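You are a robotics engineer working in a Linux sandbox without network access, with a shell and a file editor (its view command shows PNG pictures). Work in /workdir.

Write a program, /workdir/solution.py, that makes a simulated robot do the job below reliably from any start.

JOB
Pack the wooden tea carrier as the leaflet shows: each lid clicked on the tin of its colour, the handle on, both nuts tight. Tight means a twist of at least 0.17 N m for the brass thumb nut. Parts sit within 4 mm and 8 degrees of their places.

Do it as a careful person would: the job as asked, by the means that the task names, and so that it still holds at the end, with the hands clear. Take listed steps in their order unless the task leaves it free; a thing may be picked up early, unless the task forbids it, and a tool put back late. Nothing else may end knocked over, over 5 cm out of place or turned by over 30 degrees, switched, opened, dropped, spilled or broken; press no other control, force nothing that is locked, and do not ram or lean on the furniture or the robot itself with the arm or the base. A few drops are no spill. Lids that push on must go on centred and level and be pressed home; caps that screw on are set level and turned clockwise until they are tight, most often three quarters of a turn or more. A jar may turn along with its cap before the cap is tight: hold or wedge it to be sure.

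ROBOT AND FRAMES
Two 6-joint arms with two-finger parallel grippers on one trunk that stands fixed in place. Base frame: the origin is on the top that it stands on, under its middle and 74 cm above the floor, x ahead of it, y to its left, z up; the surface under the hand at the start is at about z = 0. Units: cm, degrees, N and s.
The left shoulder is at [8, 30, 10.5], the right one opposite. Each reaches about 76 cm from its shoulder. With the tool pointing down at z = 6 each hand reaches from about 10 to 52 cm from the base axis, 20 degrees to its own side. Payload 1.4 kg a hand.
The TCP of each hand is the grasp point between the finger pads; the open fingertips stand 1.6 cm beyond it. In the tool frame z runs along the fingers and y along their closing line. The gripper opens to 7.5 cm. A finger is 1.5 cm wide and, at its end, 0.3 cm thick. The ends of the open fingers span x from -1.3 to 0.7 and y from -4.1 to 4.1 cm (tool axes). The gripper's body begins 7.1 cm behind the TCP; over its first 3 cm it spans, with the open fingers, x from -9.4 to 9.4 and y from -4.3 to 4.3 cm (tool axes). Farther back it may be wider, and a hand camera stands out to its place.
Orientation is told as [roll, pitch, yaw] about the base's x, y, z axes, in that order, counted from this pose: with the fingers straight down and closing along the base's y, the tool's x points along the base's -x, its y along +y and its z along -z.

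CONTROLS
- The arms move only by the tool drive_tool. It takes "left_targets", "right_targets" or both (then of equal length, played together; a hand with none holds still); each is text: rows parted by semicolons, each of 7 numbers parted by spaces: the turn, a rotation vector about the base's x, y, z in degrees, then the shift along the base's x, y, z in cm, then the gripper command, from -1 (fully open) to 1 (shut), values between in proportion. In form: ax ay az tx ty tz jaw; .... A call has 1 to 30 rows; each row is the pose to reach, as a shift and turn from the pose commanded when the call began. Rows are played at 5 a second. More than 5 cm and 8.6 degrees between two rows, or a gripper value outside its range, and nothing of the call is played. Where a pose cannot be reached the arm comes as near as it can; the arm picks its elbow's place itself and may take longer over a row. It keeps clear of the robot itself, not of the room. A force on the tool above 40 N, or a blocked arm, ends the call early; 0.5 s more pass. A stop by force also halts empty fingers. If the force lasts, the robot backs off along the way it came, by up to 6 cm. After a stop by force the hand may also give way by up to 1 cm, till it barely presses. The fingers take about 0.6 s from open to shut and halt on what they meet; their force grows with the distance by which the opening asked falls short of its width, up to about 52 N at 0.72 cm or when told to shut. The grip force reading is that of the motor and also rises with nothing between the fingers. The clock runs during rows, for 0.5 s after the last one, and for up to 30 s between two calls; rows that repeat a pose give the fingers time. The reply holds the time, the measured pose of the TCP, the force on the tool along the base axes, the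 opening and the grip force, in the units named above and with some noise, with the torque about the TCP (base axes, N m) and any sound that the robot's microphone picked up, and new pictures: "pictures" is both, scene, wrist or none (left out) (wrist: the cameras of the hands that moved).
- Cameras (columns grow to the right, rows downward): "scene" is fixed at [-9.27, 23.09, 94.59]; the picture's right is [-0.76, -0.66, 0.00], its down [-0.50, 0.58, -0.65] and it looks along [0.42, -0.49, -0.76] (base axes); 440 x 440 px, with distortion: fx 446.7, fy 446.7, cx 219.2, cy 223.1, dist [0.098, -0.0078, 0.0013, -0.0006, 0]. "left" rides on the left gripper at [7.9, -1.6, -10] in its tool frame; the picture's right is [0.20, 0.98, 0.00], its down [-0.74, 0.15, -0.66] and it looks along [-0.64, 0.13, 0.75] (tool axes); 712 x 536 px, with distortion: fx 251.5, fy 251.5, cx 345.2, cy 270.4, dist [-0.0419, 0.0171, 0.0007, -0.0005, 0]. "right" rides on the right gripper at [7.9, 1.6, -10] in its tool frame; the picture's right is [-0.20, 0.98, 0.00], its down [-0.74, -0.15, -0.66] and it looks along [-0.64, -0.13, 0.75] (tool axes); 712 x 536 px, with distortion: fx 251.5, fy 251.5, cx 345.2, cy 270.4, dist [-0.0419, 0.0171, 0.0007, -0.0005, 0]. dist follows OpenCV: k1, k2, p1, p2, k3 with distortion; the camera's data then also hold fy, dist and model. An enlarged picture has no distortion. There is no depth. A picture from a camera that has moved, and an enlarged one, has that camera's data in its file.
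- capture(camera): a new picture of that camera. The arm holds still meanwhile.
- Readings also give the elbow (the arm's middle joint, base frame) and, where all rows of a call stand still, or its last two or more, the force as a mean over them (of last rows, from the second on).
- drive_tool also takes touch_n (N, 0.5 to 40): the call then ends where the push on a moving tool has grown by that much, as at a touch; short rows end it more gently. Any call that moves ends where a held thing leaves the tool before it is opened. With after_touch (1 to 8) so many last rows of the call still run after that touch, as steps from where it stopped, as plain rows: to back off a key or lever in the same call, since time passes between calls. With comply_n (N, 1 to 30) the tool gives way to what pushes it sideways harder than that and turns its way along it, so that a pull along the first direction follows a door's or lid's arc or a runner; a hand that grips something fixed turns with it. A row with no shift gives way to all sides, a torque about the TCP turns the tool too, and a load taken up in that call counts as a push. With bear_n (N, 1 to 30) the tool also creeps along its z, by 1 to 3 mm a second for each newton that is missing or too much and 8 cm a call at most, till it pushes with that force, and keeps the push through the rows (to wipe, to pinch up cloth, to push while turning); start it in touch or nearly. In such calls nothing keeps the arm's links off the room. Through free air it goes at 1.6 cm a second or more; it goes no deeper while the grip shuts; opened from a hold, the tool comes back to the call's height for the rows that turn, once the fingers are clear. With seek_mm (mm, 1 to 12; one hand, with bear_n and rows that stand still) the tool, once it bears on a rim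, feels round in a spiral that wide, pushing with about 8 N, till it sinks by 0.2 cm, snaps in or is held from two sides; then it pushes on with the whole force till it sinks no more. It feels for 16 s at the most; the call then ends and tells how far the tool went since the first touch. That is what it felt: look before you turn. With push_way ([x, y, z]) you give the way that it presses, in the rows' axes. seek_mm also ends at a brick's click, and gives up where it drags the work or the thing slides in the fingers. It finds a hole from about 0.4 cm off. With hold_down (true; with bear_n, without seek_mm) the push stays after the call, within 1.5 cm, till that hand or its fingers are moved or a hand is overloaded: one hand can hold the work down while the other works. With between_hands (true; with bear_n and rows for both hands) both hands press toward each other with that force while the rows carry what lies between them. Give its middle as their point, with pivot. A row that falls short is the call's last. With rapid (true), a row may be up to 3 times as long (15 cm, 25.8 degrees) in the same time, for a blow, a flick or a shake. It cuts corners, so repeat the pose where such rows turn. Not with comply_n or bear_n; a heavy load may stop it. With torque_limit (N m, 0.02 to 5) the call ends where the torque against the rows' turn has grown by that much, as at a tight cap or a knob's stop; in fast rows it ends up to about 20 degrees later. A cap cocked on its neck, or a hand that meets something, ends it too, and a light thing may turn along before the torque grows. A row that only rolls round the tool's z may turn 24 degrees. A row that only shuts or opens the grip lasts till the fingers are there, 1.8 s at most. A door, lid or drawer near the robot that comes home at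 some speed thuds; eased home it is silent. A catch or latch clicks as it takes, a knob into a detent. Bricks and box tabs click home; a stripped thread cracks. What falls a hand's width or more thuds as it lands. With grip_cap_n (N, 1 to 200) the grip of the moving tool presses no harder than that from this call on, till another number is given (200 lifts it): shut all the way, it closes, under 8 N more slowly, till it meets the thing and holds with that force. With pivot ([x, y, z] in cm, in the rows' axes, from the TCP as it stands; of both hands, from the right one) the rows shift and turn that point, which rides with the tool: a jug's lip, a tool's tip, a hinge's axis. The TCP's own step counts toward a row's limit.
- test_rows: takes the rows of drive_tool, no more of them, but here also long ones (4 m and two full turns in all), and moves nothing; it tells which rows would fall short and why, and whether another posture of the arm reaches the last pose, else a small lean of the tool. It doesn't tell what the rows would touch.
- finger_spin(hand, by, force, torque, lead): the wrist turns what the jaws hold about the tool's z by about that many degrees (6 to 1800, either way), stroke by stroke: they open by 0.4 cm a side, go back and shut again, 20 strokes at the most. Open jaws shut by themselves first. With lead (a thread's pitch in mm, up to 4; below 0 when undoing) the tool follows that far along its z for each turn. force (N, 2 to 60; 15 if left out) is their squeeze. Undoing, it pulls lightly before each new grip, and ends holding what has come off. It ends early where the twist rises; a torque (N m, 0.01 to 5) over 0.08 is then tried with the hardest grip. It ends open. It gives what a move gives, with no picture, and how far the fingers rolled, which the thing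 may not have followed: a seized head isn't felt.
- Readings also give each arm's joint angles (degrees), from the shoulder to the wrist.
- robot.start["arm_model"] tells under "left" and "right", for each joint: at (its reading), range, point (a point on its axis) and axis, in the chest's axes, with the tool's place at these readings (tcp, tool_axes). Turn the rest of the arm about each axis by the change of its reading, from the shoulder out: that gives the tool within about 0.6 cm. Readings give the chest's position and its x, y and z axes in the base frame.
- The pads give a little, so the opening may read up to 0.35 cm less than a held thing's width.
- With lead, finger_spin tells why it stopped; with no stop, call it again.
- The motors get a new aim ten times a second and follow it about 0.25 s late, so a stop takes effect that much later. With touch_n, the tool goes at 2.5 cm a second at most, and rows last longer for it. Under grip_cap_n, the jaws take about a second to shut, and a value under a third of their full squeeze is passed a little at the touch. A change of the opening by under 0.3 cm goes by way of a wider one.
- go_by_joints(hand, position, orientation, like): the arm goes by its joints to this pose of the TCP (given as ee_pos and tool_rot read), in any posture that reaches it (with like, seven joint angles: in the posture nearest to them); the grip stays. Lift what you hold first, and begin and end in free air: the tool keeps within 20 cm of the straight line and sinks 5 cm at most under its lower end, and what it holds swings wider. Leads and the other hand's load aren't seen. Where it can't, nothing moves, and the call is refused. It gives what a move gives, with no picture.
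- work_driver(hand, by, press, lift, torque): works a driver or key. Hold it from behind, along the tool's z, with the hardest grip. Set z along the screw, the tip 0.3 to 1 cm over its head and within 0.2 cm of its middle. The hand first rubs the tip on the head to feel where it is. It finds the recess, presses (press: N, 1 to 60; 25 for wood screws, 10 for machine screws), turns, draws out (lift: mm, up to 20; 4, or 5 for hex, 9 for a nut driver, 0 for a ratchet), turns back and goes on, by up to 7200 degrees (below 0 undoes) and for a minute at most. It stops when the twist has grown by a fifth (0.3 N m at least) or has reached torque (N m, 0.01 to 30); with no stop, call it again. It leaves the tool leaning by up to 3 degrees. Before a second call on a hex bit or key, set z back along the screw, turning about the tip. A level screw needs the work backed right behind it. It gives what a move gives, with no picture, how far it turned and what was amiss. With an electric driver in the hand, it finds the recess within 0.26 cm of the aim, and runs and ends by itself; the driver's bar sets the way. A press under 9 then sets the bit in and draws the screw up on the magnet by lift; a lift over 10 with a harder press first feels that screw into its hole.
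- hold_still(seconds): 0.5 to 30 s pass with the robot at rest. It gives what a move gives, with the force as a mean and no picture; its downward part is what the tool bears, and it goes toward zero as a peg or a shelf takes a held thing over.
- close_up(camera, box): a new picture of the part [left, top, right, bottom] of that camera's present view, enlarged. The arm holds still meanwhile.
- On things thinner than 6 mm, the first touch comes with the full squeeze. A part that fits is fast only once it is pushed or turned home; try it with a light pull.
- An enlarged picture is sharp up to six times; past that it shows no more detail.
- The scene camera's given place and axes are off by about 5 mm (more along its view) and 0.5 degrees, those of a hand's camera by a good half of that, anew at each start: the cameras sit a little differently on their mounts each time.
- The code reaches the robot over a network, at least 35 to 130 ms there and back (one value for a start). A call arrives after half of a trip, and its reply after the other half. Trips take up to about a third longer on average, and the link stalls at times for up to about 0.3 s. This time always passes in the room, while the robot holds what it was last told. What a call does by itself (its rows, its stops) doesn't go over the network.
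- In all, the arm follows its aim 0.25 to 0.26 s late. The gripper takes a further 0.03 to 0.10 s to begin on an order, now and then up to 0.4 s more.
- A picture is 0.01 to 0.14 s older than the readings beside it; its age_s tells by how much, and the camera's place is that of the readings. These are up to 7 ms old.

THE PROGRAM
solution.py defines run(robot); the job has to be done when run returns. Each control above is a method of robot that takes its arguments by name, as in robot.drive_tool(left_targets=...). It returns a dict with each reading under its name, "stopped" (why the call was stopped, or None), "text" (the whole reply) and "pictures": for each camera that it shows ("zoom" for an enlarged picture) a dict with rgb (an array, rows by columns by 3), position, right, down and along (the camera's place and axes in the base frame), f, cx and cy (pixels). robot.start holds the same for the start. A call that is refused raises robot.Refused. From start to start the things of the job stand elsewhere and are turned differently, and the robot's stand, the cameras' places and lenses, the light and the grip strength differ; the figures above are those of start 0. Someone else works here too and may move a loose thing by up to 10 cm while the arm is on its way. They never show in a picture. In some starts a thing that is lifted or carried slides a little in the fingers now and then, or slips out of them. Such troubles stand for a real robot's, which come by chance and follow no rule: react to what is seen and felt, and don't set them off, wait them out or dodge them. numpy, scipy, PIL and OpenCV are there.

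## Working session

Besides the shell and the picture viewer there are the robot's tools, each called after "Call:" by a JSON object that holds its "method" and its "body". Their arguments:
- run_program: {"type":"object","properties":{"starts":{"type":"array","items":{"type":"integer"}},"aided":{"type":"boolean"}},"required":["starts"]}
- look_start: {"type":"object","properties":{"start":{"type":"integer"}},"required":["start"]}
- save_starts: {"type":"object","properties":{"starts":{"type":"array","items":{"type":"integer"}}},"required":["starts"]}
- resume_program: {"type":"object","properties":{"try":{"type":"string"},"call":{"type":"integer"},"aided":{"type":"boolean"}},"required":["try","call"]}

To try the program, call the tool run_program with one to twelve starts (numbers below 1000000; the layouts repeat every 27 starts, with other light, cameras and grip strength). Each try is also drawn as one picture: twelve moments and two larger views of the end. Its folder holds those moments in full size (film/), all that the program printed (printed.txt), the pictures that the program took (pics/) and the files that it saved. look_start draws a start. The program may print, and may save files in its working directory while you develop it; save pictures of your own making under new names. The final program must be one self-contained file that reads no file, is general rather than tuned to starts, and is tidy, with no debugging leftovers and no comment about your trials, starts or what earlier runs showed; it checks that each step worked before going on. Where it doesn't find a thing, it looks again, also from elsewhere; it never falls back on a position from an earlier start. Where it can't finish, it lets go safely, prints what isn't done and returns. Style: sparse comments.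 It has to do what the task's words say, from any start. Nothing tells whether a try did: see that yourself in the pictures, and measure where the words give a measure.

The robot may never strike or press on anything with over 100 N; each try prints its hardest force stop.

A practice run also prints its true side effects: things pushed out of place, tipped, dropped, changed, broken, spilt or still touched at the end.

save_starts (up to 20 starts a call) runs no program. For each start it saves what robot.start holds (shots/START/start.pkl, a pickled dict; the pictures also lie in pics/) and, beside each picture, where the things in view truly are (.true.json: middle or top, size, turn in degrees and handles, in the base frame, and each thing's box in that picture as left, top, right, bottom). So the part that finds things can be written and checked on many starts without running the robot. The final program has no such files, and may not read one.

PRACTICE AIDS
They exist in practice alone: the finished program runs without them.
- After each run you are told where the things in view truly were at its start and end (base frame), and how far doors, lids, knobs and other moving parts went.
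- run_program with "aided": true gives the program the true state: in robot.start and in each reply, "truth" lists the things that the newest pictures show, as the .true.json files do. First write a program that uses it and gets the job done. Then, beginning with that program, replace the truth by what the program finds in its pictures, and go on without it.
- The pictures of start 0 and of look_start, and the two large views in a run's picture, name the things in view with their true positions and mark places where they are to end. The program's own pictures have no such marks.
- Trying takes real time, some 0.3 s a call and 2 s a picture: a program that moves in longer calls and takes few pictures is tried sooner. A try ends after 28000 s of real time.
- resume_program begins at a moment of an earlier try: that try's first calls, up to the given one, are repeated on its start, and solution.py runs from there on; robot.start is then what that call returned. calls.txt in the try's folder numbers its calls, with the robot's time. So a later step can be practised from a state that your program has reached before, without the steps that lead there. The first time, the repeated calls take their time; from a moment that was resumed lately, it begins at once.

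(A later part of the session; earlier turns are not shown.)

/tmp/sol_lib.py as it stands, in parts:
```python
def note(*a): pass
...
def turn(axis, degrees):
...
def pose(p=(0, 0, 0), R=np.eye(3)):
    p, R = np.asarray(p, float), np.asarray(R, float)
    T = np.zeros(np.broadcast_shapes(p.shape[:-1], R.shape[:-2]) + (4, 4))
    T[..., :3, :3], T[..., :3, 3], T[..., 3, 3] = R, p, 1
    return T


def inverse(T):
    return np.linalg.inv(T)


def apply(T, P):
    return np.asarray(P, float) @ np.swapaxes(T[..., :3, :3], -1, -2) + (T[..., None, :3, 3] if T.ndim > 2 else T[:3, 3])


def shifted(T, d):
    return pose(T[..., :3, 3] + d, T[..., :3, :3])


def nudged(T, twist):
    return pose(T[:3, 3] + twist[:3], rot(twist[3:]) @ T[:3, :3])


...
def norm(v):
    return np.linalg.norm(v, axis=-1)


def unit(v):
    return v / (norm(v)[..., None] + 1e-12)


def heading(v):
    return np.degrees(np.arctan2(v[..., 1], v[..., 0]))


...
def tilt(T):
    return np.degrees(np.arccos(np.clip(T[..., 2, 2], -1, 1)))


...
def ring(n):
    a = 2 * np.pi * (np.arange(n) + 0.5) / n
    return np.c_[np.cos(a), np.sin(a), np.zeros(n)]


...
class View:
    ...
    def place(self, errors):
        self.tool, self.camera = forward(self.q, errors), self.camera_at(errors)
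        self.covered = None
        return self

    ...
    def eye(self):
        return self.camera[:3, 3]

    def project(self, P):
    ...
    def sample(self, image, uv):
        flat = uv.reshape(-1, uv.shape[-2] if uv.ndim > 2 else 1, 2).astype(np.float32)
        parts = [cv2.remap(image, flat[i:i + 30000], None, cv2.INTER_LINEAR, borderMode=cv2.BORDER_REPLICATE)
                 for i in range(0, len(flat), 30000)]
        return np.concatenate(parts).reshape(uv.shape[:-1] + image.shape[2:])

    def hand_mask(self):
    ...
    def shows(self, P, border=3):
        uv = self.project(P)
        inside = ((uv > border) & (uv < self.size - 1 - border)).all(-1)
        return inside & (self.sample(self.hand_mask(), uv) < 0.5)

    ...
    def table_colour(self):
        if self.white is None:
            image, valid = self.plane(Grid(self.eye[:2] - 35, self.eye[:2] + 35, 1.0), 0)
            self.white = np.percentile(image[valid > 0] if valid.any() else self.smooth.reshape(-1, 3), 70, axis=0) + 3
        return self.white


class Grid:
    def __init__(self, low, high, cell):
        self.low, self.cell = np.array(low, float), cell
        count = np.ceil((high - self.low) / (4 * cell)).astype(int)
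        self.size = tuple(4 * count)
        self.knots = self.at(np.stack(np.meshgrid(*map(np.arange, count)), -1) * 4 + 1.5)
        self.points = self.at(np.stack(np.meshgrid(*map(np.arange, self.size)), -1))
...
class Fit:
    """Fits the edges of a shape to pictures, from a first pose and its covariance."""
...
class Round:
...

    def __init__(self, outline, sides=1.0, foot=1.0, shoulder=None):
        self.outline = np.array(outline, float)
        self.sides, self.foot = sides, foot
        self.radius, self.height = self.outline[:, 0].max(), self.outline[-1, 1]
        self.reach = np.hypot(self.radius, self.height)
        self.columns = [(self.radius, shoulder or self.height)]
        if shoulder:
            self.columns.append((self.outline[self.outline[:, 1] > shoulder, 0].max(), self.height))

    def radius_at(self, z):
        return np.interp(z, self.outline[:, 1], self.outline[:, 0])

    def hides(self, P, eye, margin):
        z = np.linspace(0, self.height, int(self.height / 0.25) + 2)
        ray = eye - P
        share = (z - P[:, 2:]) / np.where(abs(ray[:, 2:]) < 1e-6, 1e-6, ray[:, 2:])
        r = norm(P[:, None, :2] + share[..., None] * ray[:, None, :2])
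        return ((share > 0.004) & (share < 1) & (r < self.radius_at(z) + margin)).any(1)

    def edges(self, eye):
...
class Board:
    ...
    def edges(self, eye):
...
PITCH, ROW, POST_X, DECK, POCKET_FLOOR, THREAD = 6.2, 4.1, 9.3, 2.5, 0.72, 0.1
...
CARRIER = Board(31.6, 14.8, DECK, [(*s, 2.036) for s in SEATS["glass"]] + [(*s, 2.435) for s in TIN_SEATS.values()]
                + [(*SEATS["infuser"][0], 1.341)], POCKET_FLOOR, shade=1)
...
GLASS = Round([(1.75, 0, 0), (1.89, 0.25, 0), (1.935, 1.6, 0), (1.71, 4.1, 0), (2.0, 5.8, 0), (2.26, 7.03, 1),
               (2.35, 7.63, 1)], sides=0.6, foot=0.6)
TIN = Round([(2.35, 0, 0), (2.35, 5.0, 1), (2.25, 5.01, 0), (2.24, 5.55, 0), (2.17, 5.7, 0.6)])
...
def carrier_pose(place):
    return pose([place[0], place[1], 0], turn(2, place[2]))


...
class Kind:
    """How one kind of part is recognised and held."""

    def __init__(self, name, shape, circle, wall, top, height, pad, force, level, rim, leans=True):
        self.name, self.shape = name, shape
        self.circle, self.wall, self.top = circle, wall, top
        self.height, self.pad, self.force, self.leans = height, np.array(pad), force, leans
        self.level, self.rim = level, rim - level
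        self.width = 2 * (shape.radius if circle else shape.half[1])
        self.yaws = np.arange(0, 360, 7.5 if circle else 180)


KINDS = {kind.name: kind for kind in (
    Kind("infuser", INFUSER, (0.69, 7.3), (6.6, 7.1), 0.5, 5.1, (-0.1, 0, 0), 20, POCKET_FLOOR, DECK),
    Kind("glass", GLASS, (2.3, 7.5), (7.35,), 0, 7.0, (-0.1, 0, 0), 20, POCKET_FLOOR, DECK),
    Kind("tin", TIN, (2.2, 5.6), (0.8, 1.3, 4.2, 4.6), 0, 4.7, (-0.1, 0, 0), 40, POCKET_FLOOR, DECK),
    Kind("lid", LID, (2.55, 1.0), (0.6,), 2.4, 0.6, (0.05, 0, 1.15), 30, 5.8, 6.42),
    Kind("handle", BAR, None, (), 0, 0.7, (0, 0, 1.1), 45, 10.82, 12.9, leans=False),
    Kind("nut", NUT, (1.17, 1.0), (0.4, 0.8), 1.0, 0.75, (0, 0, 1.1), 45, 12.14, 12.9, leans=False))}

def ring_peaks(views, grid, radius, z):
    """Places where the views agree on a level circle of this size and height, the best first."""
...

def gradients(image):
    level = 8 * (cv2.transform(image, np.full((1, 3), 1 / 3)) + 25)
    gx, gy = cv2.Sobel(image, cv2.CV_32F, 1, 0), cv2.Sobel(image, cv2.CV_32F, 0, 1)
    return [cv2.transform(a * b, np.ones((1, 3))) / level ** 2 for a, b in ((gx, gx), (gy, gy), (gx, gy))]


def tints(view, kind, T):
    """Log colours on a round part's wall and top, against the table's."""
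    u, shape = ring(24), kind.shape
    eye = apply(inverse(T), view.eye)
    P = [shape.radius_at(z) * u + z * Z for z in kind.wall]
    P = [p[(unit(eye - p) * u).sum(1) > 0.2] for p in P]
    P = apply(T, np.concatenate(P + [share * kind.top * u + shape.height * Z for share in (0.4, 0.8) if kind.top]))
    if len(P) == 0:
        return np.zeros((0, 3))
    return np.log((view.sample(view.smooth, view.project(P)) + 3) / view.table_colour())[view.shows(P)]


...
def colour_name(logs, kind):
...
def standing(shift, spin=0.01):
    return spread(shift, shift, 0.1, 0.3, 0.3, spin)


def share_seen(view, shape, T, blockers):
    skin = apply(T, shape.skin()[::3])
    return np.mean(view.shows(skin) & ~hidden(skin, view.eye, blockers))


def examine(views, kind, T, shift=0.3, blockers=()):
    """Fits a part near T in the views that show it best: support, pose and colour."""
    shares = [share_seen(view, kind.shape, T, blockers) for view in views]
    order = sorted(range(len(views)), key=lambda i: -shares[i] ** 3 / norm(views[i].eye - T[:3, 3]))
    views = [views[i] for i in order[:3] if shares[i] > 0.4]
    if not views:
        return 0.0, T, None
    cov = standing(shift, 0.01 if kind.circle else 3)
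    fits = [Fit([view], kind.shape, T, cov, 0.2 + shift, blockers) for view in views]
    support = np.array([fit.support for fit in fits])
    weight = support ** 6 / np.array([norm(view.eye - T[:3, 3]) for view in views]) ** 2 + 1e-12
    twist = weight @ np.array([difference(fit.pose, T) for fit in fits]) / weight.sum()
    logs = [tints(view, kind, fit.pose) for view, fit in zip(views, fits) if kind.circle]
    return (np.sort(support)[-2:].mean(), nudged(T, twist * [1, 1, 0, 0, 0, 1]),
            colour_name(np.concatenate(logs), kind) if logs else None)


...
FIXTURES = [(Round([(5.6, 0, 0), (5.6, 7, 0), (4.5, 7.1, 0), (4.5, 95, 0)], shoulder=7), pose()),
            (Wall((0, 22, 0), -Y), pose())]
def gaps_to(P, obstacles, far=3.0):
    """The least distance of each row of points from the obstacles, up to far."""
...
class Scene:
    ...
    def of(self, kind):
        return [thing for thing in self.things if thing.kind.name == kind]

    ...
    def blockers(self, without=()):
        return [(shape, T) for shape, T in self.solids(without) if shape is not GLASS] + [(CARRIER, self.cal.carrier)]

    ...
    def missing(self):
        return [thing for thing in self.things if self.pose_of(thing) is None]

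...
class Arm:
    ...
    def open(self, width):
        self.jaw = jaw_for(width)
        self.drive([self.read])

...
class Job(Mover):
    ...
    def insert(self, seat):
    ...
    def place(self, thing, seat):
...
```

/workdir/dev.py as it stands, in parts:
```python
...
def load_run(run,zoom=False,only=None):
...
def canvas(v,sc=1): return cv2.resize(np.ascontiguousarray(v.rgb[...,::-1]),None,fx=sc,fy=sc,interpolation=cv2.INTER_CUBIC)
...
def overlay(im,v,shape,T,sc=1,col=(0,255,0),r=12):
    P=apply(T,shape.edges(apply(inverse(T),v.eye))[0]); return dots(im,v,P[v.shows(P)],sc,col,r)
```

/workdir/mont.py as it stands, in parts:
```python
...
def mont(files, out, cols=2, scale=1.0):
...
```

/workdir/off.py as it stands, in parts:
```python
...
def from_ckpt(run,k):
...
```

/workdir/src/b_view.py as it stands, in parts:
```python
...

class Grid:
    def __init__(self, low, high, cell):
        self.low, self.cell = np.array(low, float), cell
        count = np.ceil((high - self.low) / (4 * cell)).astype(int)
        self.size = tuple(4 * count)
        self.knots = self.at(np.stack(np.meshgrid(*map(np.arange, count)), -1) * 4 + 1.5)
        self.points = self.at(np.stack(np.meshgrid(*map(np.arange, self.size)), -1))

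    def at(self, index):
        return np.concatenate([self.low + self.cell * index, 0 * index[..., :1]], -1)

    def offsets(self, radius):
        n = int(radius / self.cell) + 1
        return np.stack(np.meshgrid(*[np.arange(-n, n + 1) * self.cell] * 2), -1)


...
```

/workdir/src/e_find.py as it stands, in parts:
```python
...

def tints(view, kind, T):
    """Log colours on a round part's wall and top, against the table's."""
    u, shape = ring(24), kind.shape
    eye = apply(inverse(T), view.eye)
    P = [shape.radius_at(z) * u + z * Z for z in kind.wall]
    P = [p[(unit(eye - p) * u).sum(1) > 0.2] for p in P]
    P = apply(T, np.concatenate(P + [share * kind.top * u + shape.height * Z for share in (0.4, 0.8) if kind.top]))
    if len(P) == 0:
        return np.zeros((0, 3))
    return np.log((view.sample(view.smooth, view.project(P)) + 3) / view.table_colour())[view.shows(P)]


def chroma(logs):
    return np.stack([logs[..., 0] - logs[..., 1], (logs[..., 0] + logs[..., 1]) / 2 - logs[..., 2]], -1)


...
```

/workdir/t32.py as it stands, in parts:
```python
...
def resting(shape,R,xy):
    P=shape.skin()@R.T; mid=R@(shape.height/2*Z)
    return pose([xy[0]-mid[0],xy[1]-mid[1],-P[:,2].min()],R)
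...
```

View /workdir/v/a.png

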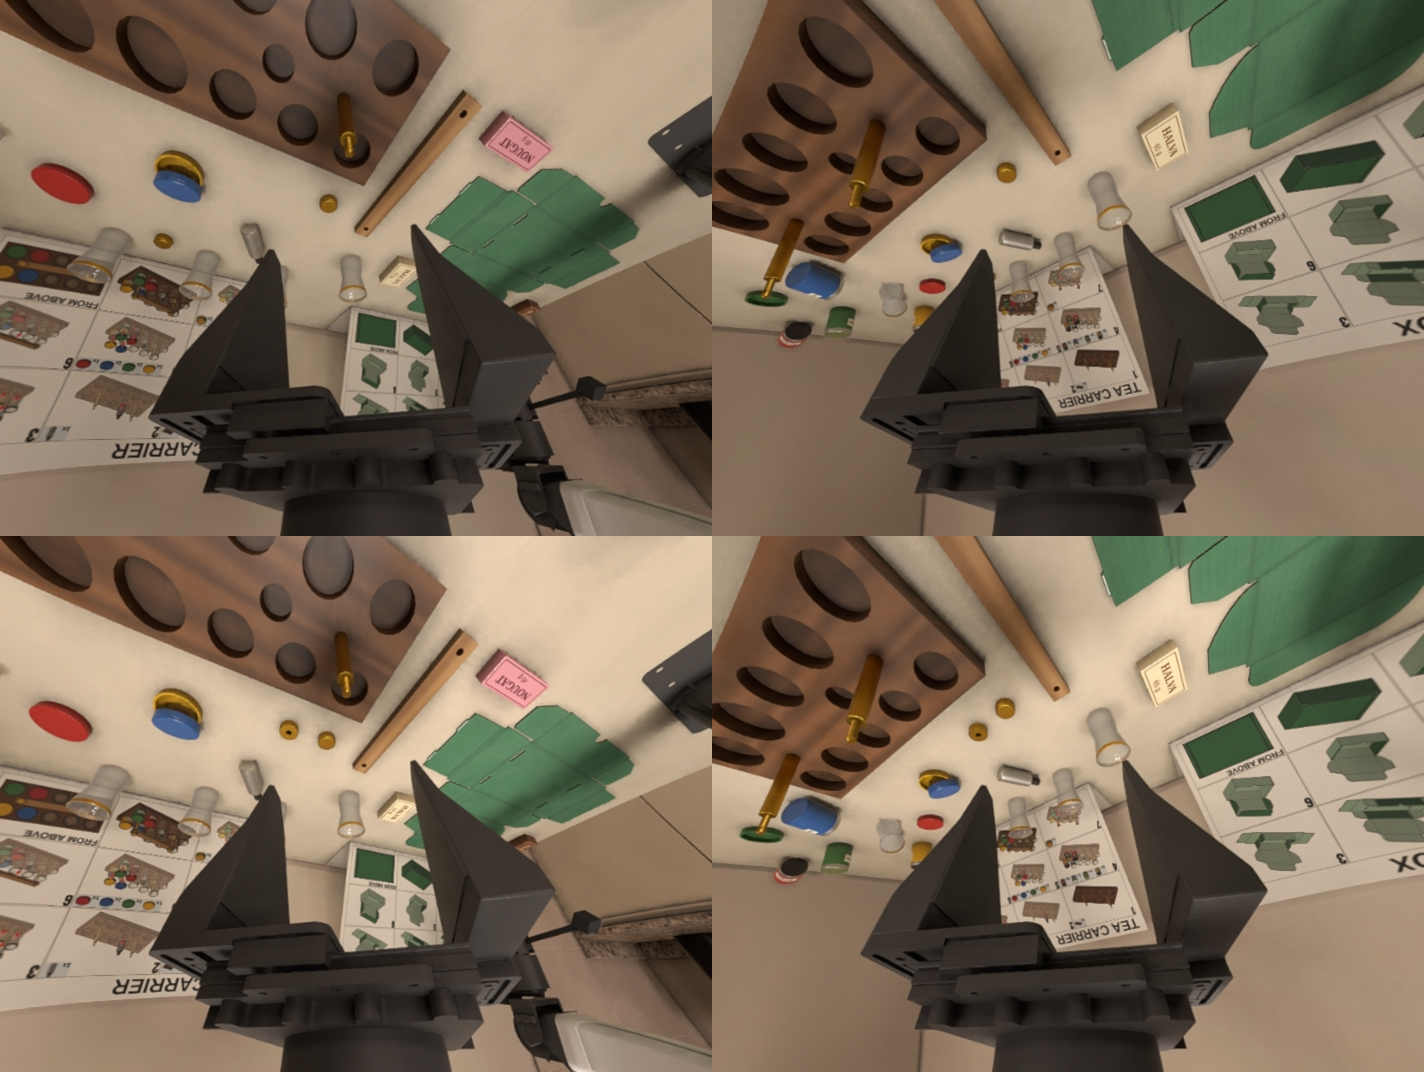

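```bash
cd /workdir && rm -rf src_v1 && cp -r src src_v1 && python3 - <<'E'
import re
def sub(f,a,b):
    s=open(f).read(); assert s.count(a)==1,(f,a,s.count(a)); open(f,'w').write(s.replace(a,b))
sub('src/c_shapes.py','''    def __init__(self, outline, sides=1.0, foot=1.0, shoulder=None):
        self.outline = np.array(outline, float)
        self.sides, self.foot = sides, foot
''','''    def __init__(self, outline, sides=1.0, foot=1.0, shoulder=None, lying=90):
        self.outline = np.array(outline, float)
        self.sides, self.foot, self.lying = sides, foot, lying
''')
sub('src/c_shapes.py','''    def hides(self, P, eye, margin):
        z = np.linspace(0, self.height''','''    def resting(self, slant):
        """Its pose when it touches the table at this slant, with its middle over the origin."""
        R = turn(1, slant)
        lowest = (self.outline[:, 1] * R[2, 2] - self.outline[:, 0] * abs(R[2, 0])).min()
        return pose([-self.height / 2 * R[0, 2], 0, -lowest], R)

    def reversed(self, T):
        return T @ pose(self.height * Z, turn(0, 180))

    def hides(self, P, eye, margin):
        z = np.linspace(0, self.height''')
sub('src/c_shapes.py','sides=0.6, foot=0.6)','sides=0.6, foot=0.6, lying=86)')
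sub('src/e_find.py','''    """How one kind of part is recognised and held."""

    def __init__(self, name, shape, circle, wall, top, height, pad, force, level, rim, leans=True):
        self.name, self.shape = name, shape
        self.circle, self.wall, self.top = circle, wall, top
''','''    """How one kind of part is recognised and held. Its mark is a dull ring (r, z) that tells its ends apart."""

    def __init__(self, name, shape, circle, wall, top, height, pad, force, level, rim, mark=None, leans=True):
        self.name, self.shape = name, shape
        self.circle, self.wall, self.top, self.mark = circle, wall, top, mark
''')
sub('src/e_find.py','40, POCKET_FLOOR, DECK),','40, POCKET_FLOOR, DECK, (2.24, 5.3)),')
sub('src/e_find.py','30, 5.8, 6.42),','30, 5.8, 6.42, (2.1, 0)),')
sub('src/e_find.py','45, 12.14, 12.9, leans=False)','45, 12.14, 12.9, (0.18, 0), leans=False)')
sub('src/e_find.py','''def gradients(image):''','''def outline_peaks(views, shape, area, solids):
    """Poses in which a lying part's outline runs along edges in the views, the best first."""
    fields = []
    for view in views:
        xx, yy, xy = gradients(view.smooth)
        edge = 1 / (xx + yy + 0.03 ** 2)
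        field = np.dstack([edge * (xx - yy), edge * 2 * xy, np.ones_like(xx)]) * (1 - view.hand_mask())[..., None]
        fields.append(np.pad(cv2.GaussianBlur(field, (0, 0), 1.5)[1:-1, 1:-1], ((1, 1), (1, 1), (0, 0))))
    rests = pose(R=turn(2, np.arange(0, 360, 15))) @ shape.resting(shape.lying)
    tile, peaks = Grid((-3, -3), (3, 3), 0.5).points.reshape(-1, 3), []
    for x, y in itertools.product(*(np.arange(low + 3, high, 6) for low, high in zip(*area))):
        centre = np.array([x, y, 0])
        shifts = tile[gaps_to((centre + tile + shape.radius * Z)[:, None], solids) > 0.6]
        near = [(view, field) for view, field in zip(views, fields)
                if norm(view.eye - centre) < 55 and view.shows(centre + tile[::13]).any()]
        if len(shifts) and len(near) > 1:
            poses = shifted(rests, centre)
            scores = np.array([outline_score(near, shape, T, shifts) for T in poses])
            i, j = np.unravel_index(scores.argmax(), scores.shape)
            peaks.append((scores[i, j], shifted(poses[i], shifts[j])))
    for s, T in sorted(peaks, key=lambda peak: -peak[0])[:5]: note("      peak", round(s, 2), apply(T, shape.height / 2 * Z), round(heading(T[:3, 2])))  #DBG
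    return [T for _, T in sorted(peaks, key=lambda peak: -peak[0])]


def outline_score(near, shape, T, shifts):
    total = 0
    for view, field in near:
        P, tangent, _, weight = (column[::2] for column in shape.edges(apply(inverse(T), view.eye)))
        P = apply(T, P)
        angle = 2 * np.radians(heading(view.project(P + 0.02 * tangent @ T[:3, :3].T) - view.project(P)))
        wanted = weight[:, None] / weight.sum() * np.c_[-np.cos(angle), -np.sin(angle), np.ones(len(P))]
        total = total + (view.sample(field, view.project(shifts[:, None] + P)) * wanted).sum(1)
    return total[:, :2].sum(1) / (total[:, 2] + 0.7)


def gradients(image):''')
sub('src/e_find.py','''    P = apply(T, np.concatenate(P + [share * kind.top * u + shape.height * Z for share in (0.4, 0.8) if kind.top]))
    if len(P) == 0:
        return np.zeros((0, 3))
    return np.log((view.sample(view.smooth, view.project(P)) + 3) / view.table_colour())[view.shows(P)]
''','''    P += [share * kind.top * u + shape.height * Z * (eye[2] > 0) for share in (0.4, 0.8) if kind.top]
    return view.tints(apply(T, np.concatenate(P)))


def end_vote(view, kind, T):
    """Above zero if the part's mark is seen at the end where the pose T has it, below if at the other."""
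    def strength(logs, share):
        return np.percentile(np.ptp(np.exp(logs), axis=1), share)

    (r, z), u, vote, body = kind.mark, ring(24), 0, tints(view, kind, T)
    for sign, S in ((1, T), (-1, kind.shape.reversed(T))):
        P = r * u + z * Z
        facing = (unit(apply(inverse(S), view.eye) - P) * (u if z else -Z)).sum(1) > 0.35
        logs = view.tints(apply(S, P[facing]))
        if len(logs) > 4 and len(body) > 4:
            vote += sign * np.clip(0.65 - strength(logs, 15) / strength(body, 50), -0.3, 0.3)
            note("         end", view.number, sign, round(strength(logs, 15) / strength(body, 50), 2))  #DBG
    return vote
''')
sub('src/b_view.py','''        return self.white

''','''        return self.white

    def tints(self, P):
        """Log colours of those of the points that show, against the table's."""
        if len(P) == 0:
            return np.zeros((0, 3))
        return np.log((self.sample(self.smooth, self.project(P)) + 3) / self.table_colour())[self.shows(P)]

''')
sub('src/e_find.py','''    """Fits a part near T in the views that show it best: support, pose and colour."""''','''    """Fits a part near T in the views that show it best: support, pose, colour and whether it is the other way round."""''')
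sub('src/e_find.py','''        return 0.0, T, None
    cov = standing(shift, 0.01 if kind.circle else 3)''','''        return 0.0, T, None, False
    cov = standing(shift, 0.01 if kind.circle and abs(T[2, 2]) > 0.99 else 4)''')
sub('src/e_find.py','''    return (np.sort(support)[-2:].mean(), nudged(T, twist * [1, 1, 0, 0, 0, 1]),
            colour_name(np.concatenate(logs), kind) if logs else None)''','''    vote = sum(fit.support ** 3 * end_vote(view, kind, fit.pose) for view, fit in zip(views, fits) if kind.mark)
    return (np.sort(support)[-2:].mean(), nudged(T, twist * [1, 1, 0, 0, 0, 1]),
            colour_name(np.concatenate(logs), kind) if logs else None, vote < 0)''')
E
cat > t33.py <<'E'
from off import *
import sol_lib
cases={'runs/024_start2':[('glass',18,(25.3,-66.9)),('blue tin',28,(17.2,-55.6)),('green tin',33,(13.1,-77.8)),('infuser',38,(46.9,-10.4)),('green lid',43,(10,-60.5)),('red lid',48,(44.7,-46)),('blue lid',53,(26.8,-51.7)),('nut',58,(33.5,-6)),('nut',63,(36,-61))],
'runs/024_start21':[('glass',18,(35.8,-52.5)),('blue tin',28,(29.3,-49.1)),('red tin',33,(35.5,-77.3)),('infuser',38,(47.2,-18.7)),('green lid',43,(27,-63.8)),('yellow lid',48,(40,-28)),('nut',58,(33,-10)),('nut',63,(33,-13))]}
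if __name__=='__main__':
  for run,cs in cases.items():
    for name,i,xy in cs:
        if len(sys.argv)>1 and sys.argv[1] not in name: continue
        k=(i-18)//5+1; job=from_ckpt(run,k); sc=job.scene; sc.walls=sc.walls[:2]
        L,V=load_run(run,only={i,i+1,i+2}); V=[v.place(sc.cal.errors) for v in V if v]
        for v in V: v.number=v.name[:3]
        th=[t for t in sc.missing() if t.name==name]; th=min(th,key=lambda t:norm(t.last-xy)); kind=th.kind
        solids=sc.solids()+[(CARRIER,sc.cal.carrier)]+FIXTURES+sc.walls[:1]
        t=time.time(); area=(th.last-21,th.last+21)
        S=outline_peaks(V,kind.shape,area,solids)[:15]; t=time.time()-t
        P=ring_peaks(V,Grid(*area,.2),*kind.circle); P=P[gaps_to(P[:,None]+.6*Z,solids)>.7*min(kind.shape.radius,2)]
        S+=[pose(p) for p in P[:6]]
        F=[(*examine(V,kind,T,.3,sc.blockers()),n) for n,T in enumerate(S)]
        print(run[-3:],name,xy,'%.1fs'%t)
        for s,T,c,rev,n in sorted([f for f in F if f[2]==th.colour],key=lambda f:-f[0])[:3]:
            print('     ',n,round(s,2),apply(T,kind.shape.height/2*Z).round(1),round(tilt(T)),round(heading(T[:3,2])),c,rev)
E
python3 t33.py
```

```text
rt2 glass (25.3, -66.9) 22.5s
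      0 0.87 [ 26.1 -66.9   2.1] 86 -91 yellow False
      1 0.86 [ 26.  -66.9   2.1] 86 -91 yellow False
      5 0.4 [ 26.  -74.2   2.1] 86 90 yellow False
rt2 blue tin (17.2, -55.6) 15.1s
      0 0.79 [ 18.2 -55.6   2.4] 90 -81 blue False
      13 0.31 [ 17.4 -50.4   2.4] 90 -87 blue True
      7 0.29 [ 16.8 -55.2   2.4] 90 -79 blue False
rt2 green tin (13.1, -77.8) 21.6s
      0 0.85 [ 13.9 -78.    2.4] 90 -76 green False
      1 0.73 [ 13.9 -78.4   2.4] 90 -77 green False
      4 0.26 [ 11.1 -59.1   2.4] 90 -167 green True
rt2 infuser (46.9, -10.4) 17.8s
      6 0.33 [45.7 -7.6  1.3] 90 1 black False
rt2 green lid (10, -60.5) 15.3s
      15 0.81 [ 10.7 -60.6   0.6] 0 0 green False
      1 0.57 [ 14.  -75.7   2.6] 90 -87 green False
      0 0.47 [ 13.9 -79.    2.6] 90 -89 green True
rt2 red lid (44.7, -46) 12.2s
      15 0.91 [ 45.7 -46.1   0.6] 0 0 red False
      1 0.4 [ 44.1 -45.3   2.6] 90 -32 red False
      7 0.37 [ 44.3 -47.5   2.6] 90 45 red False
rt2 blue lid (26.8, -51.7) 11.7s
      15 0.92 [ 27.7 -51.7   0.6] 0 0 blue False
      2 0.46 [ 18.2 -56.9   2.6] 90 -108 blue False
      4 0.41 [ 26.9 -50.3   2.6] 90 -46 blue False
rt2 nut (33.5, -6) 11.1s
      1 0.79 [35.6 -6.4  1.2] 90 44 yellow True
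      0 0.75 [35.6 -6.5  1.2] 90 45 yellow True
      15 0.55 [35.9 -6.3  0.7] 0 0 yellow False
rt2 nut (36, -61) 11.5s
      15 0.85 [ 34.8 -61.7   0.7] 0 0 yellow False
      0 0.82 [ 34.6 -61.4   1.2] 90 -47 yellow True
      1 0.62 [ 34.6 -61.3   1.2] 90 -47 yellow True
t21 glass (35.8, -52.5) 21.8s
      0 0.88 [ 35.4 -52.2   2.1] 86 -61 yellow False
      11 0.45 [ 38.1 -58.9   2.1] 86 105 yellow False
      5 0.43 [ 35.  -52.9   2.1] 86 -46 yellow False
t21 blue tin (29.3, -49.1) 17.2s
      0 0.75 [ 29.  -48.8   2.4] 90 -22 blue False
      4 0.49 [ 29.6 -49.    2.4] 90 -27 blue False
      3 0.34 [ 28.5 -47.7   2.4] 90 161 blue True
t21 red tin (35.5, -77.3) 19.4s
      0 0.85 [ 35.2 -77.1   2.4] 90 98 red False
      1 0.75 [ 35.3 -77.5   2.4] 90 -83 red True
      6 0.28 [ 42.4 -41.4   2.4] 90 -30 red True
t21 infuser (47.2, -18.7) 16.9s
      17 0.23 [ 57.1 -35.3   3.9] 0 0 black False
      15 0.19 [ 48.5 -33.8   3.9] 0 0 black False
      16 0.16 [ 57.6 -33.5   3.9] 0 0 black False
t21 green lid (27, -63.8) 14.7s
      15 0.89 [ 26.7 -63.7   0.6] 0 0 green False
      1 0.55 [ 25.8 -62.1   2.6] 90 -62 green True
      6 0.36 [ 27.6 -62.    2.6] 90 -108 green False
t21 yellow lid (40, -28) 11.6s
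      15 0.54 [ 38.  -29.4   0.6] 0 0 yellow False
      8 0.43 [ 36.6 -26.9   2.6] 90 -90 yellow False
      10 0.43 [ 36.6 -26.8   2.6] 90 -89 yellow False
t21 nut (33, -10) 9.9s
      0 0.88 [ 34.  -10.7   1.2] 90 -30 yellow True
      15 0.84 [ 34.4 -10.9   0.7] 0 0 yellow False
      12 0.6 [ 34.4 -11.4   1.2] 90 90 yellow True
t21 nut (33, -13) 9.5s
      1 0.88 [ 34.  -10.7   1.2] 90 -31 yellow True
      16 0.85 [ 34.4 -10.9   0.7] 0 0 yellow False
      0 0.82 [ 34.6 -16.    1.2] 90 -44 yellow True
```

```bash
cd /workdir && cat > t34.py <<'E'
from t33 import *
def show(*a): print(*a)
def setup(run,i,name):
    k=(i-18)//5+1; job=from_ckpt(run,k); sc=job.scene; sc.walls=sc.walls[:2]
    L,V=load_run(run,only={i,i+1,i+2}); V=[v.place(sc.cal.errors) for v in V if v]
    for v in V: v.number=v.name[:3]
    return sc,V,KINDS[name]
def at(kind,xy,slant,hd): return carrier_pose([*xy,hd])@kind.shape.resting(slant)
if __name__=='__main__':
  sol_lib.note=show; ims=[]
  for run,i,name,xy,slant,hd in [('runs/024_start2',43,'lid',(10.7,-60.6),0,0),('runs/024_start21',43,'lid',(26.7,-63.7),0,0),('runs/024_start2',48,'lid',(45.7,-46.1),0,0),
   ('runs/024_start2',58,'nut',(35.6,-6.4),90,44),('runs/024_start2',58,'nut',(35.9,-6.3),0,0),('runs/024_start2',63,'nut',(34.8,-61.7),0,0),('runs/024_start2',63,'nut',(34.6,-61.4),90,-47),
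   ('runs/024_start21',63,'nut',(34.4,-10.9),0,0),('runs/024_start21',63,'nut',(34,-10.7),90,-30),('runs/024_start21',63,'nut',(34.9,-16.2),0,0),('runs/024_start21',63,'nut',(34.6,-16),90,-44),
   ('runs/024_start2',38,'infuser',(47.7,-10.4),90,60),('runs/024_start21',38,'infuser',(46.9,-18.5),90,10)]:
    sc,V,kind=setup(run,i,name); T=at(kind,xy,slant,hd); print(run[-3:],i,name,slant)
    F=[Fit([v],kind.shape,T,standing(.3,4 if slant else .01),.5,sc.blockers()) for v in V]
    J=Fit(V,kind.shape,T,standing(.3,4 if slant else .01),.5,sc.blockers())
    print('    ',[round(f.support,2) for f in F],'joint',round(J.support,2),[round(share_seen(v,kind.shape,T,sc.blockers()),2) for v in V])
    if kind.mark: [end_vote(v,kind,f.pose) for v,f in zip(V,F)]
    if name=='infuser':
        for v in V: ims.append(overlay(canvas(v),v,kind.shape,T,1,r=8))
  mont(ims,'v/a.png',2,1)
E
python3 t34.py | paste -s -d' ' | sed 's/\(rt2\|t21\)/\n\1/g; s/  */ /g'
```

```text
rt2 43 lid 0 [np.float64(0.59), np.float64(0.73), np.float64(0.87)] joint 0.61 [np.float64(1.0), np.float64(1.0), np.float64(1.0)] end 155 -1 0.84 end 157 -1 0.83 end 159 -1 0.69 
t21 43 lid 0 [np.float64(0.9), np.float64(0.89), np.float64(0.89)] joint 0.91 [np.float64(1.0), np.float64(1.0), np.float64(0.81)] end 155 -1 0.85 end 157 -1 0.63 end 159 -1 0.77 
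rt2 48 lid 0 [np.float64(0.91), np.float64(0.91), np.float64(0.81)] joint 0.88 [np.float64(1.0), np.float64(1.0), np.float64(1.0)] end 172 -1 0.92 end 174 -1 0.9 end 177 -1 0.79 
rt2 58 nut 90 [np.float64(0.81), np.float64(0.76), np.float64(0.62)] joint 0.74 [np.float64(1.0), np.float64(1.0), np.float64(1.0)] end 210 1 1.04 end 212 1 0.99 
rt2 58 nut 0 [np.float64(0.64), np.float64(0.46), np.float64(0.38)] joint 0.32 [np.float64(1.0), np.float64(1.0), np.float64(1.0)] end 210 -1 1.12 end 212 -1 1.07 end 215 -1 1.44 
rt2 63 nut 0 [np.float64(0.88), np.float64(0.83), np.float64(0.81)] joint 0.82 [np.float64(1.0), np.float64(1.0), np.float64(0.91)] end 231 -1 1.03 end 233 -1 1.03 end 235 -1 1.05 
rt2 63 nut 90 [np.float64(1.0), np.float64(0.63), np.float64(0.21)] joint 0.47 [np.float64(1.0), np.float64(1.0), np.float64(0.73)] end 231 1 1.09 
t21 63 nut 0 [np.float64(0.84), np.float64(0.74), np.float64(0.87)] joint 0.82 [np.float64(1.0), np.float64(1.0), np.float64(1.0)] end 225 -1 1.04 end 227 -1 1.01 end 229 -1 1.02 
t21 63 nut 90 [np.float64(0.18), np.float64(0.31), np.float64(1.0)] joint 0.42 [np.float64(1.0), np.float64(1.0), np.float64(1.0)] end 229 1 1.03 
t21 63 nut 0 [np.float64(0.8), np.float64(0.66), np.float64(0.79)] joint 0.77 [np.float64(1.0), np.float64(1.0), np.float64(1.0)] end 225 -1 0.51 end 227 -1 0.3 end 229 -1 0.6 
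t21 63 nut 90 [np.float64(0.65), np.float64(0.33), np.float64(1.0)] joint 0.41 [np.float64(1.0), np.float64(1.0), np.float64(1.0)] end 229 1 1.06 
rt2 38 infuser 90 [np.float64(0.55), np.float64(0.37), np.float64(0.5)] joint 0.44 [np.float64(1.0), np.float64(0.99), np.float64(1.0)] 
t21 38 infuser 90 [np.float64(0.43), np.float64(0.34), np.float64(0.48)] joint 0.79 [np.float64(1.0), np.float64(1.0), np.float64(1.0)]
```

View /workdir/v/a.png

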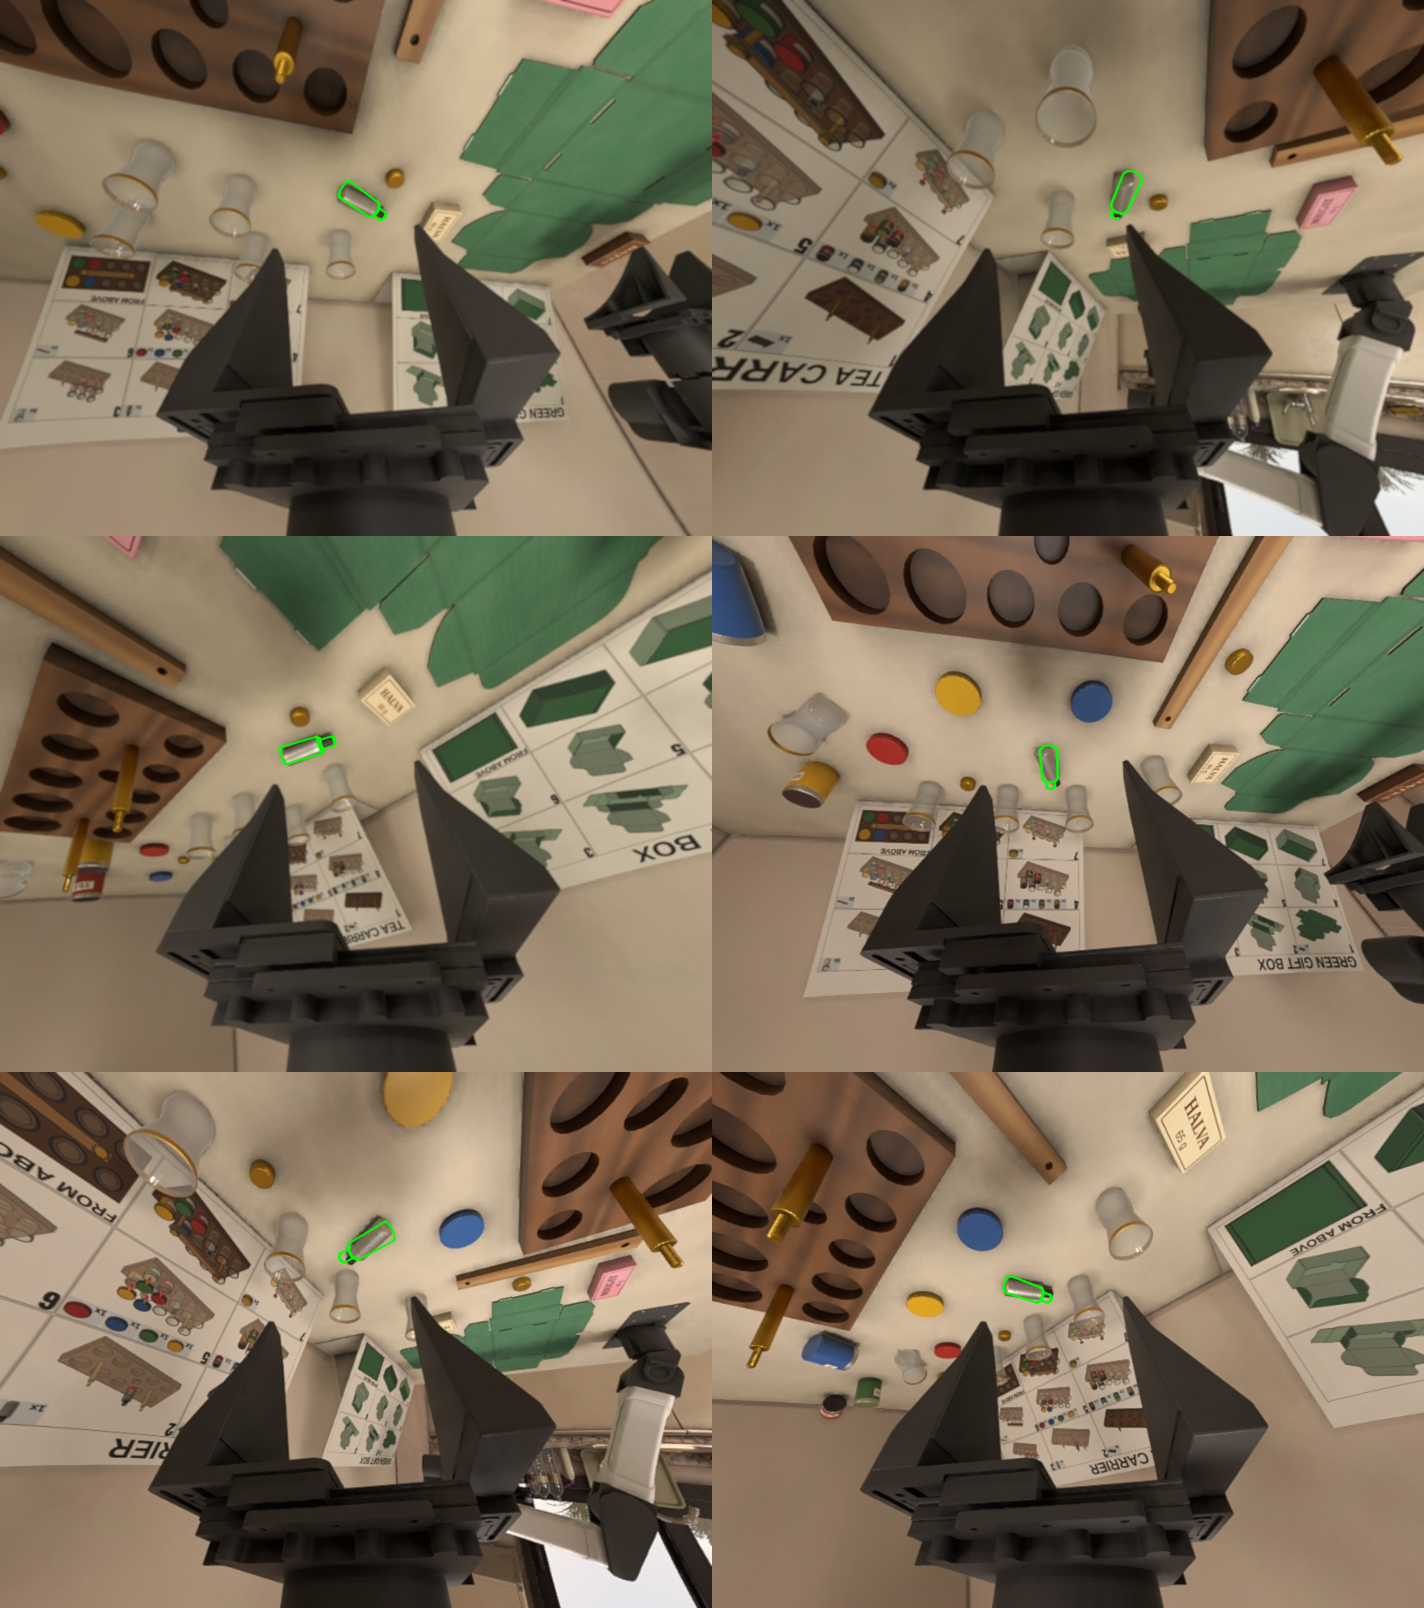

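```bash
cd /workdir && cat > ed.py <<'E'
def sub(f,a,b):
    f='/workdir/src/'+f; s=open(f).read(); assert s.count(a)==1,(f,a,s.count(a)); open(f,'w').write(s.replace(a,b))
def between(f,a,b,new):
    f='/workdir/src/'+f; s=open(f).read(); assert s.count(a)==1,(f,a,s.count(a)); i=s.index(a); j=s.index(b,i); open(f,'w').write(s[:i]+new+s[j:])
E
python3 - <<'E'
from ed import *
between('b_view.py','''    def tints(self, P):''','''
class Grid''','''    def logs(self, P):
        """Log colours at the points, against the table's."""
        return np.log((self.sample(self.smooth, self.project(P)) + 3) / self.table_colour())

''')
sub('e_find.py','''    return view.tints(apply(T, np.concatenate(P)))
''','''    P = apply(T, np.concatenate(P))
    return view.logs(P)[view.shows(P)] if len(P) else np.zeros((0, 3))
''')
between('e_find.py','def end_vote','def chroma','''def end_vote(view, kind, T):
    """Above zero if the part's marked end is seen where the pose T has it, below if at the other end."""
    u, vote = ring(24), 0
    mark, beside = (r * u + z * Z for r, z in kind.mark)
    for sign, S in ((1, T), (-1, kind.shape.reversed(T))):
        facing = (unit(apply(inverse(S), view.eye) - mark) * (u if mark[0, 2] else -Z)).sum(1) > 0.35
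        seen = facing & view.shows(apply(S, mark)) & view.shows(apply(S, beside))
        if seen.sum() > 4:
            contrast = np.percentile(norm(view.logs(apply(S, mark)) - view.logs(apply(S, beside)))[seen], 80)
            vote += sign * min(contrast - 0.35, 0.35)
            note("         end", view.number, sign, round(contrast, 2))  #DBG
    return vote


''')
sub('e_find.py','Its mark is a dull ring (r, z) that tells its ends apart.','Its mark is a pair of rings (r, z) that differ at one end only.')
sub('e_find.py','DECK, (2.24, 5.3)),','DECK, ((2.24, 5.3), (2.35, 4.7))),')
sub('e_find.py','6.42, (2.1, 0)),','6.42, ((2.1, 0), (0.8, 0))),')
sub('e_find.py','12.9, (0.18, 0), leans','12.9, ((0.15, 0), (0.75, 0)), leans')
E
python3 - <<'E' | paste -s -d' ' | sed 's/\(rt2\|t21\)/\n\1/g; s/  */ /g; s/np.float64//g'
import sys; sys.path.insert(0,'/workdir')
from t34 import *
sol_lib.note=show
for run,i,name,xy,slant,hd in [('runs/024_start2',43,'lid',(10.7,-60.6),0,0),('runs/024_start21',43,'lid',(26.7,-63.7),0,0),('runs/024_start2',48,'lid',(45.7,-46.1),0,0),('runs/024_start2',53,'lid',(27.7,-51.7),0,0),('runs/024_start21',48,'lid',(38,-29.4),0,0),
   ('runs/024_start2',58,'nut',(35.6,-6.4),90,44),('runs/024_start2',63,'nut',(34.8,-61.7),0,0),
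   ('runs/024_start21',63,'nut',(34.4,-10.9),0,0),('runs/024_start21',63,'nut',(34.9,-16.2),0,0),('runs/024_start2',28,'tin',(18.2,-55.6),90,-81),('runs/024_start2',33,'tin',(13.9,-78),90,-76),('runs/024_start21',28,'tin',(29,-48.8),90,-22),('runs/024_start21',33,'tin',(35.2,-77.1),90,98)]:
    sc,V,kind=setup(run,i,name); T=at(kind,xy,slant,hd); print(run[-3:],i,name,slant)
    F=[Fit([v],kind.shape,T,standing(.3,4 if slant else .01),.5,sc.blockers()) for v in V]
    [end_vote(v,kind,f.pose) for v,f in zip(V,F)]
for run,i in (('runs/024_start2',38),('runs/024_start21',38)):
    sc,V,kind=setup(run,i,'infuser'); th=sc.of('infuser')[0]; print(run[-3:])
    solids=sc.solids()+[(CARRIER,sc.cal.carrier)]+FIXTURES+sc.walls[:1]
    S=outline_peaks(V,kind.shape,(th.last-21,th.last+21),solids)[:4]
    for T in S:
      for T in (T,kind.shape.reversed(T)):
        J=Fit(V,kind.shape,T,standing(.4,6),.7,sc.blockers()); print('|',round(J.support,2),round(heading(J.pose[:3,2])),examine(V,kind,J.pose,.3,sc.blockers())[::2])
E
```

```text
rt2 43 lid 0 end 155 -1 0.8 end 157 -1 0.99 end 159 -1 1.02 
t21 43 lid 0 end 155 -1 0.95 end 157 -1 0.75 end 159 -1 0.37 
rt2 48 lid 0 end 172 -1 0.17 end 174 -1 0.15 end 177 -1 0.73 
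rt2 53 lid 0 end 191 -1 0.1 end 193 -1 0.08 end 196 -1 0.15 
t21 48 lid 0 end 172 -1 1.1 end 174 -1 1.73 end 176 -1 0.85 
rt2 58 nut 90 end 210 1 0.28 end 212 1 0.24 
rt2 63 nut 0 end 231 -1 0.55 end 233 -1 0.44 end 235 -1 0.87 
t21 63 nut 0 end 225 -1 0.47 end 227 -1 0.18 end 229 -1 0.34 
t21 63 nut 0 end 225 -1 2.38 end 227 -1 3.67 end 229 -1 1.85 
rt2 28 tin 90 end 096 1 0.4 end 096 -1 0.03 end 098 1 1.03 end 098 -1 0.07 end 101 1 0.56 end 101 -1 0.03 
rt2 33 tin 90 end 115 1 0.43 end 115 -1 0.11 end 117 1 0.48 end 117 -1 0.06 end 120 1 0.83 end 120 -1 0.09 
t21 28 tin 90 end 097 1 0.48 end 097 -1 0.06 end 100 1 0.64 end 100 -1 0.1 end 102 1 1.1 end 102 -1 0.1 
t21 33 tin 90 end 116 1 0.96 end 116 -1 0.12 end 118 1 0.83 end 118 -1 0.13 
rt2 peak 0.36 [ 47.708 -10.598 1.26 ] 75 peak 0.35 [ 48.208 -10.598 1.26 ] 75 peak 0.23 [24.208 0.402 1.26 ] 90 peak 0.22 [51.208 3.402 1.26 ] 0 peak 0.19 [48.208 -8.598 1.26 ] 60 | 0.61 70 ((0.723096264367816), None) | 0.29 -102 ((0.4180636093368263), None) | 0.62 70 ((0.726544540229885), None) | 0.36 -109 ((0.4765692969091503), None) | 0.46 90 ((0.6176470588235294), None) | 0.29 -88 ((0.472834067547724), None) | 0.34 2 ((0.49367877492877493), None) | 0.4 179 ((0.5006172839506173), None) 
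t21 peak 0.37 [ 47.031 -18.676 1.26 ] 30 peak 0.21 [ 54.031 -29.676 1.26 ] 45 peak 0.18 [25.531 -1.676 1.26 ] -135 peak 0.16 [20.531 -5.676 1.26 ] 150 peak 0.16 [27.031 -0.676 1.26 ] 30 | 0.81 26 ((0.8916992987251835), None) | 0.27 -147 ((0.36456781690546536), None) | 0.29 42 ((0.3618134263295554), None) | 0.22 -137 ((0.16698523250942607), 'black') | 0.16 -138 ((0.231244747202194), None) | 0.21 48 ((0.2548226278039198), None) | 0.23 154 ((0.22558446455505277), None) | 0.15 -32 ((0.20043577380111768), None)
```

```bash
cd /workdir && python3 - <<'E'
from ed import *
between('e_find.py','def tints','def end_vote','''def tints(view, kind, T):
    """Log colours on a round part's wall and on the end that faces the camera."""
    u, shape = ring(24), kind.shape
    eye = apply(inverse(T), view.eye)
    P = [shape.radius_at(z) * u + z * Z for z in kind.wall]
    P = [p[(unit(eye - p) * u).sum(1) > 0.2] for p in P]
    P = np.concatenate(P + [share * kind.top * u + shape.height * Z for share in (0.4, 0.8) if kind.top])
    P = apply(T, P[~shape.hides(P, eye, -0.1)])
    return view.logs(P)[view.shows(P)] if len(P) else np.zeros((0, 3))


''')
sub('e_find.py','''    """Log colours on a round part's wall and on the end that faces the camera."""''','''    """Log colours on a round part's wall and top."""''')
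sub('e_find.py','for r, z in kind.mark)','for r, z in kind.mark[:2])')
sub('e_find.py','vote += sign * min(contrast - 0.35, 0.35)','vote += sign * np.clip(contrast / kind.mark[2] - 1, -0.6, 0.6)')
sub('e_find.py','(2.35, 4.7))),','(2.35, 4.7), 0.3)),')
sub('e_find.py','(0.8, 0))),','(0.8, 0), 0.45)),')
sub('e_find.py','(0.75, 0)), leans','(0.7, 0), 1.1), leans')
sub('e_find.py','Its mark is a pair of rings (r, z) that differ at one end only.','Its mark: two rings (r, z) that differ at one end only, and by how much.')
E
cat > t35.py <<'E'
from t34 import *
for run,i,xy,hd in (('runs/024_start2',38,(47.8,-10.6),70),('runs/024_start21',38,(47,-18.7),26)):
    sc,V,kind=setup(run,i,'infuser')
    for v in V:
        f=Fit([v],kind.shape,at(kind,xy,90,hd),standing(.3,4),.5); l=tints(v,kind,f.pose).mean(1); l2=tints(v,kind,kind.shape.reversed(f.pose)).mean(1); print(round(f.support,2),len(l),np.percentile(l,[10,35,60]),np.percentile(l2,[10,35,60]))
rec=[]
def grab(*a):
    if 'end' in a[0]: rec.append((a[2],a[3]))
sol_lib.note=grab
for run in ('021_start2','021_start5','023_start54','023_start55','023_start57','023_start58','023_start60','023_start66'):
    sc=from_ckpt('runs/'+run,0).scene; L,V=load_run('runs/'+run,only=set(range(1,16))); V=[v.place(sc.cal.errors) for v in V if v]; out=[]
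    for th in sc.things:
        if th.kind.mark and th.place is not None:
            rec.clear(); s,T,c,rev=examine(V,th.kind,th.place,.3,sc.blockers([th]))
            out.append(th.kind.name[0]+('!' if rev else '')+':'+','.join('%.1f'%(x[1]) for x in rec if th.kind.name!='tin' or x[0]<0))
    print(run,*out)
E
python3 t35.py
```

```text
0.74 33 [-1.123 -0.962 -0.541] [-0.513 -0.474 -0.441]
0.68 15 [-1.106 -0.681 -0.572] [-0.585 -0.526 -0.46 ]
0.56 68 [-1.092 -0.707 -0.626] [0.052 0.098 0.131]
0.77 26 [-1.263 -1.079 -0.739] [-0.497 -0.453 -0.422]
0.63 28 [-1.375 -1.169 -0.863] [-0.471 -0.425 -0.387]
0.89 46 [-1.488 -0.99  -0.747] [-0.397 -0.338 -0.313]
021_start2 t:0.1,0.1 t:0.3,0.2,0.3 t:0.2 t:0.2 l:0.2,0.1,0.1 l:0.1,0.1,0.1 l:0.1,0.3,0.3 l:0.2,0.1,0.4 n:0.2,0.2,0.7 n:0.3,0.2,0.2
021_start5 t:0.1,0.1 t:0.2,0.3,0.2 t:0.3,0.3 t:0.1,0.2,0.3 l:0.1,0.1,0.0 l:0.0,0.0,0.1 l:0.1,0.2,0.0 l:0.1,0.2,0.1 n:0.1,0.1,0.1 n:0.1,0.4,0.3
023_start54 t:0.2 t:0.2,0.2 t:0.2,0.2 t:0.1 l:0.1,0.1,0.2 l:0.1,0.0,0.1 l:0.1,0.0,0.2 l:0.3,0.1,0.1 n:0.1,0.2,0.1 n:0.2,0.1,0.1
023_start55 t:0.4,0.4 t:0.2,0.2 t:0.2 t:0.2,0.2 l:0.1,0.3,0.2 l:0.1,0.1,0.1 l:0.1,0.1,0.2 l:0.3,0.1,0.1 n:0.3,0.4,0.2 n:0.5,0.3,0.1
023_start57 t:0.2 t:0.2 t:0.2,0.2,0.3 t:0.1 l:0.1,0.1,0.1 l:0.1,0.1,0.1 l:0.1,0.2,0.2 l:0.2,0.0,0.1 n:0.4,0.1,0.4 n:0.4,0.3,0.1
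023_start58 t:0.2,0.4 t:0.2,0.3 t:0.2,0.2,0.2 t:0.2,0.2 l:0.1,0.1,0.1 l:0.0,0.1,0.1 l:0.1,0.2,0.2 l:0.1,0.1,0.1 n:0.1,0.3,0.3 n:0.1,0.3,0.3
023_start60 t:0.2,0.4 t:0.1,0.2 t:0.2,0.1,0.2 t:0.4 l:0.1,0.1,0.2 l:0.0,0.1,0.2 l:0.1,0.0,0.1 l:0.2,0.2,0.1 n:0.0,0.1,0.1 n:0.2,0.2,0.1
023_start66 t:0.2 t:0.2,0.2 t:0.3 t:0.2,0.2,0.2 l:0.1,0.1,0.1 l:0.0,0.1,0.1 l:0.1,0.1,0.1 l:0.1,0.3,0.2 n:0.1,0.1,0.1 n:0.1,0.2,0.1
```

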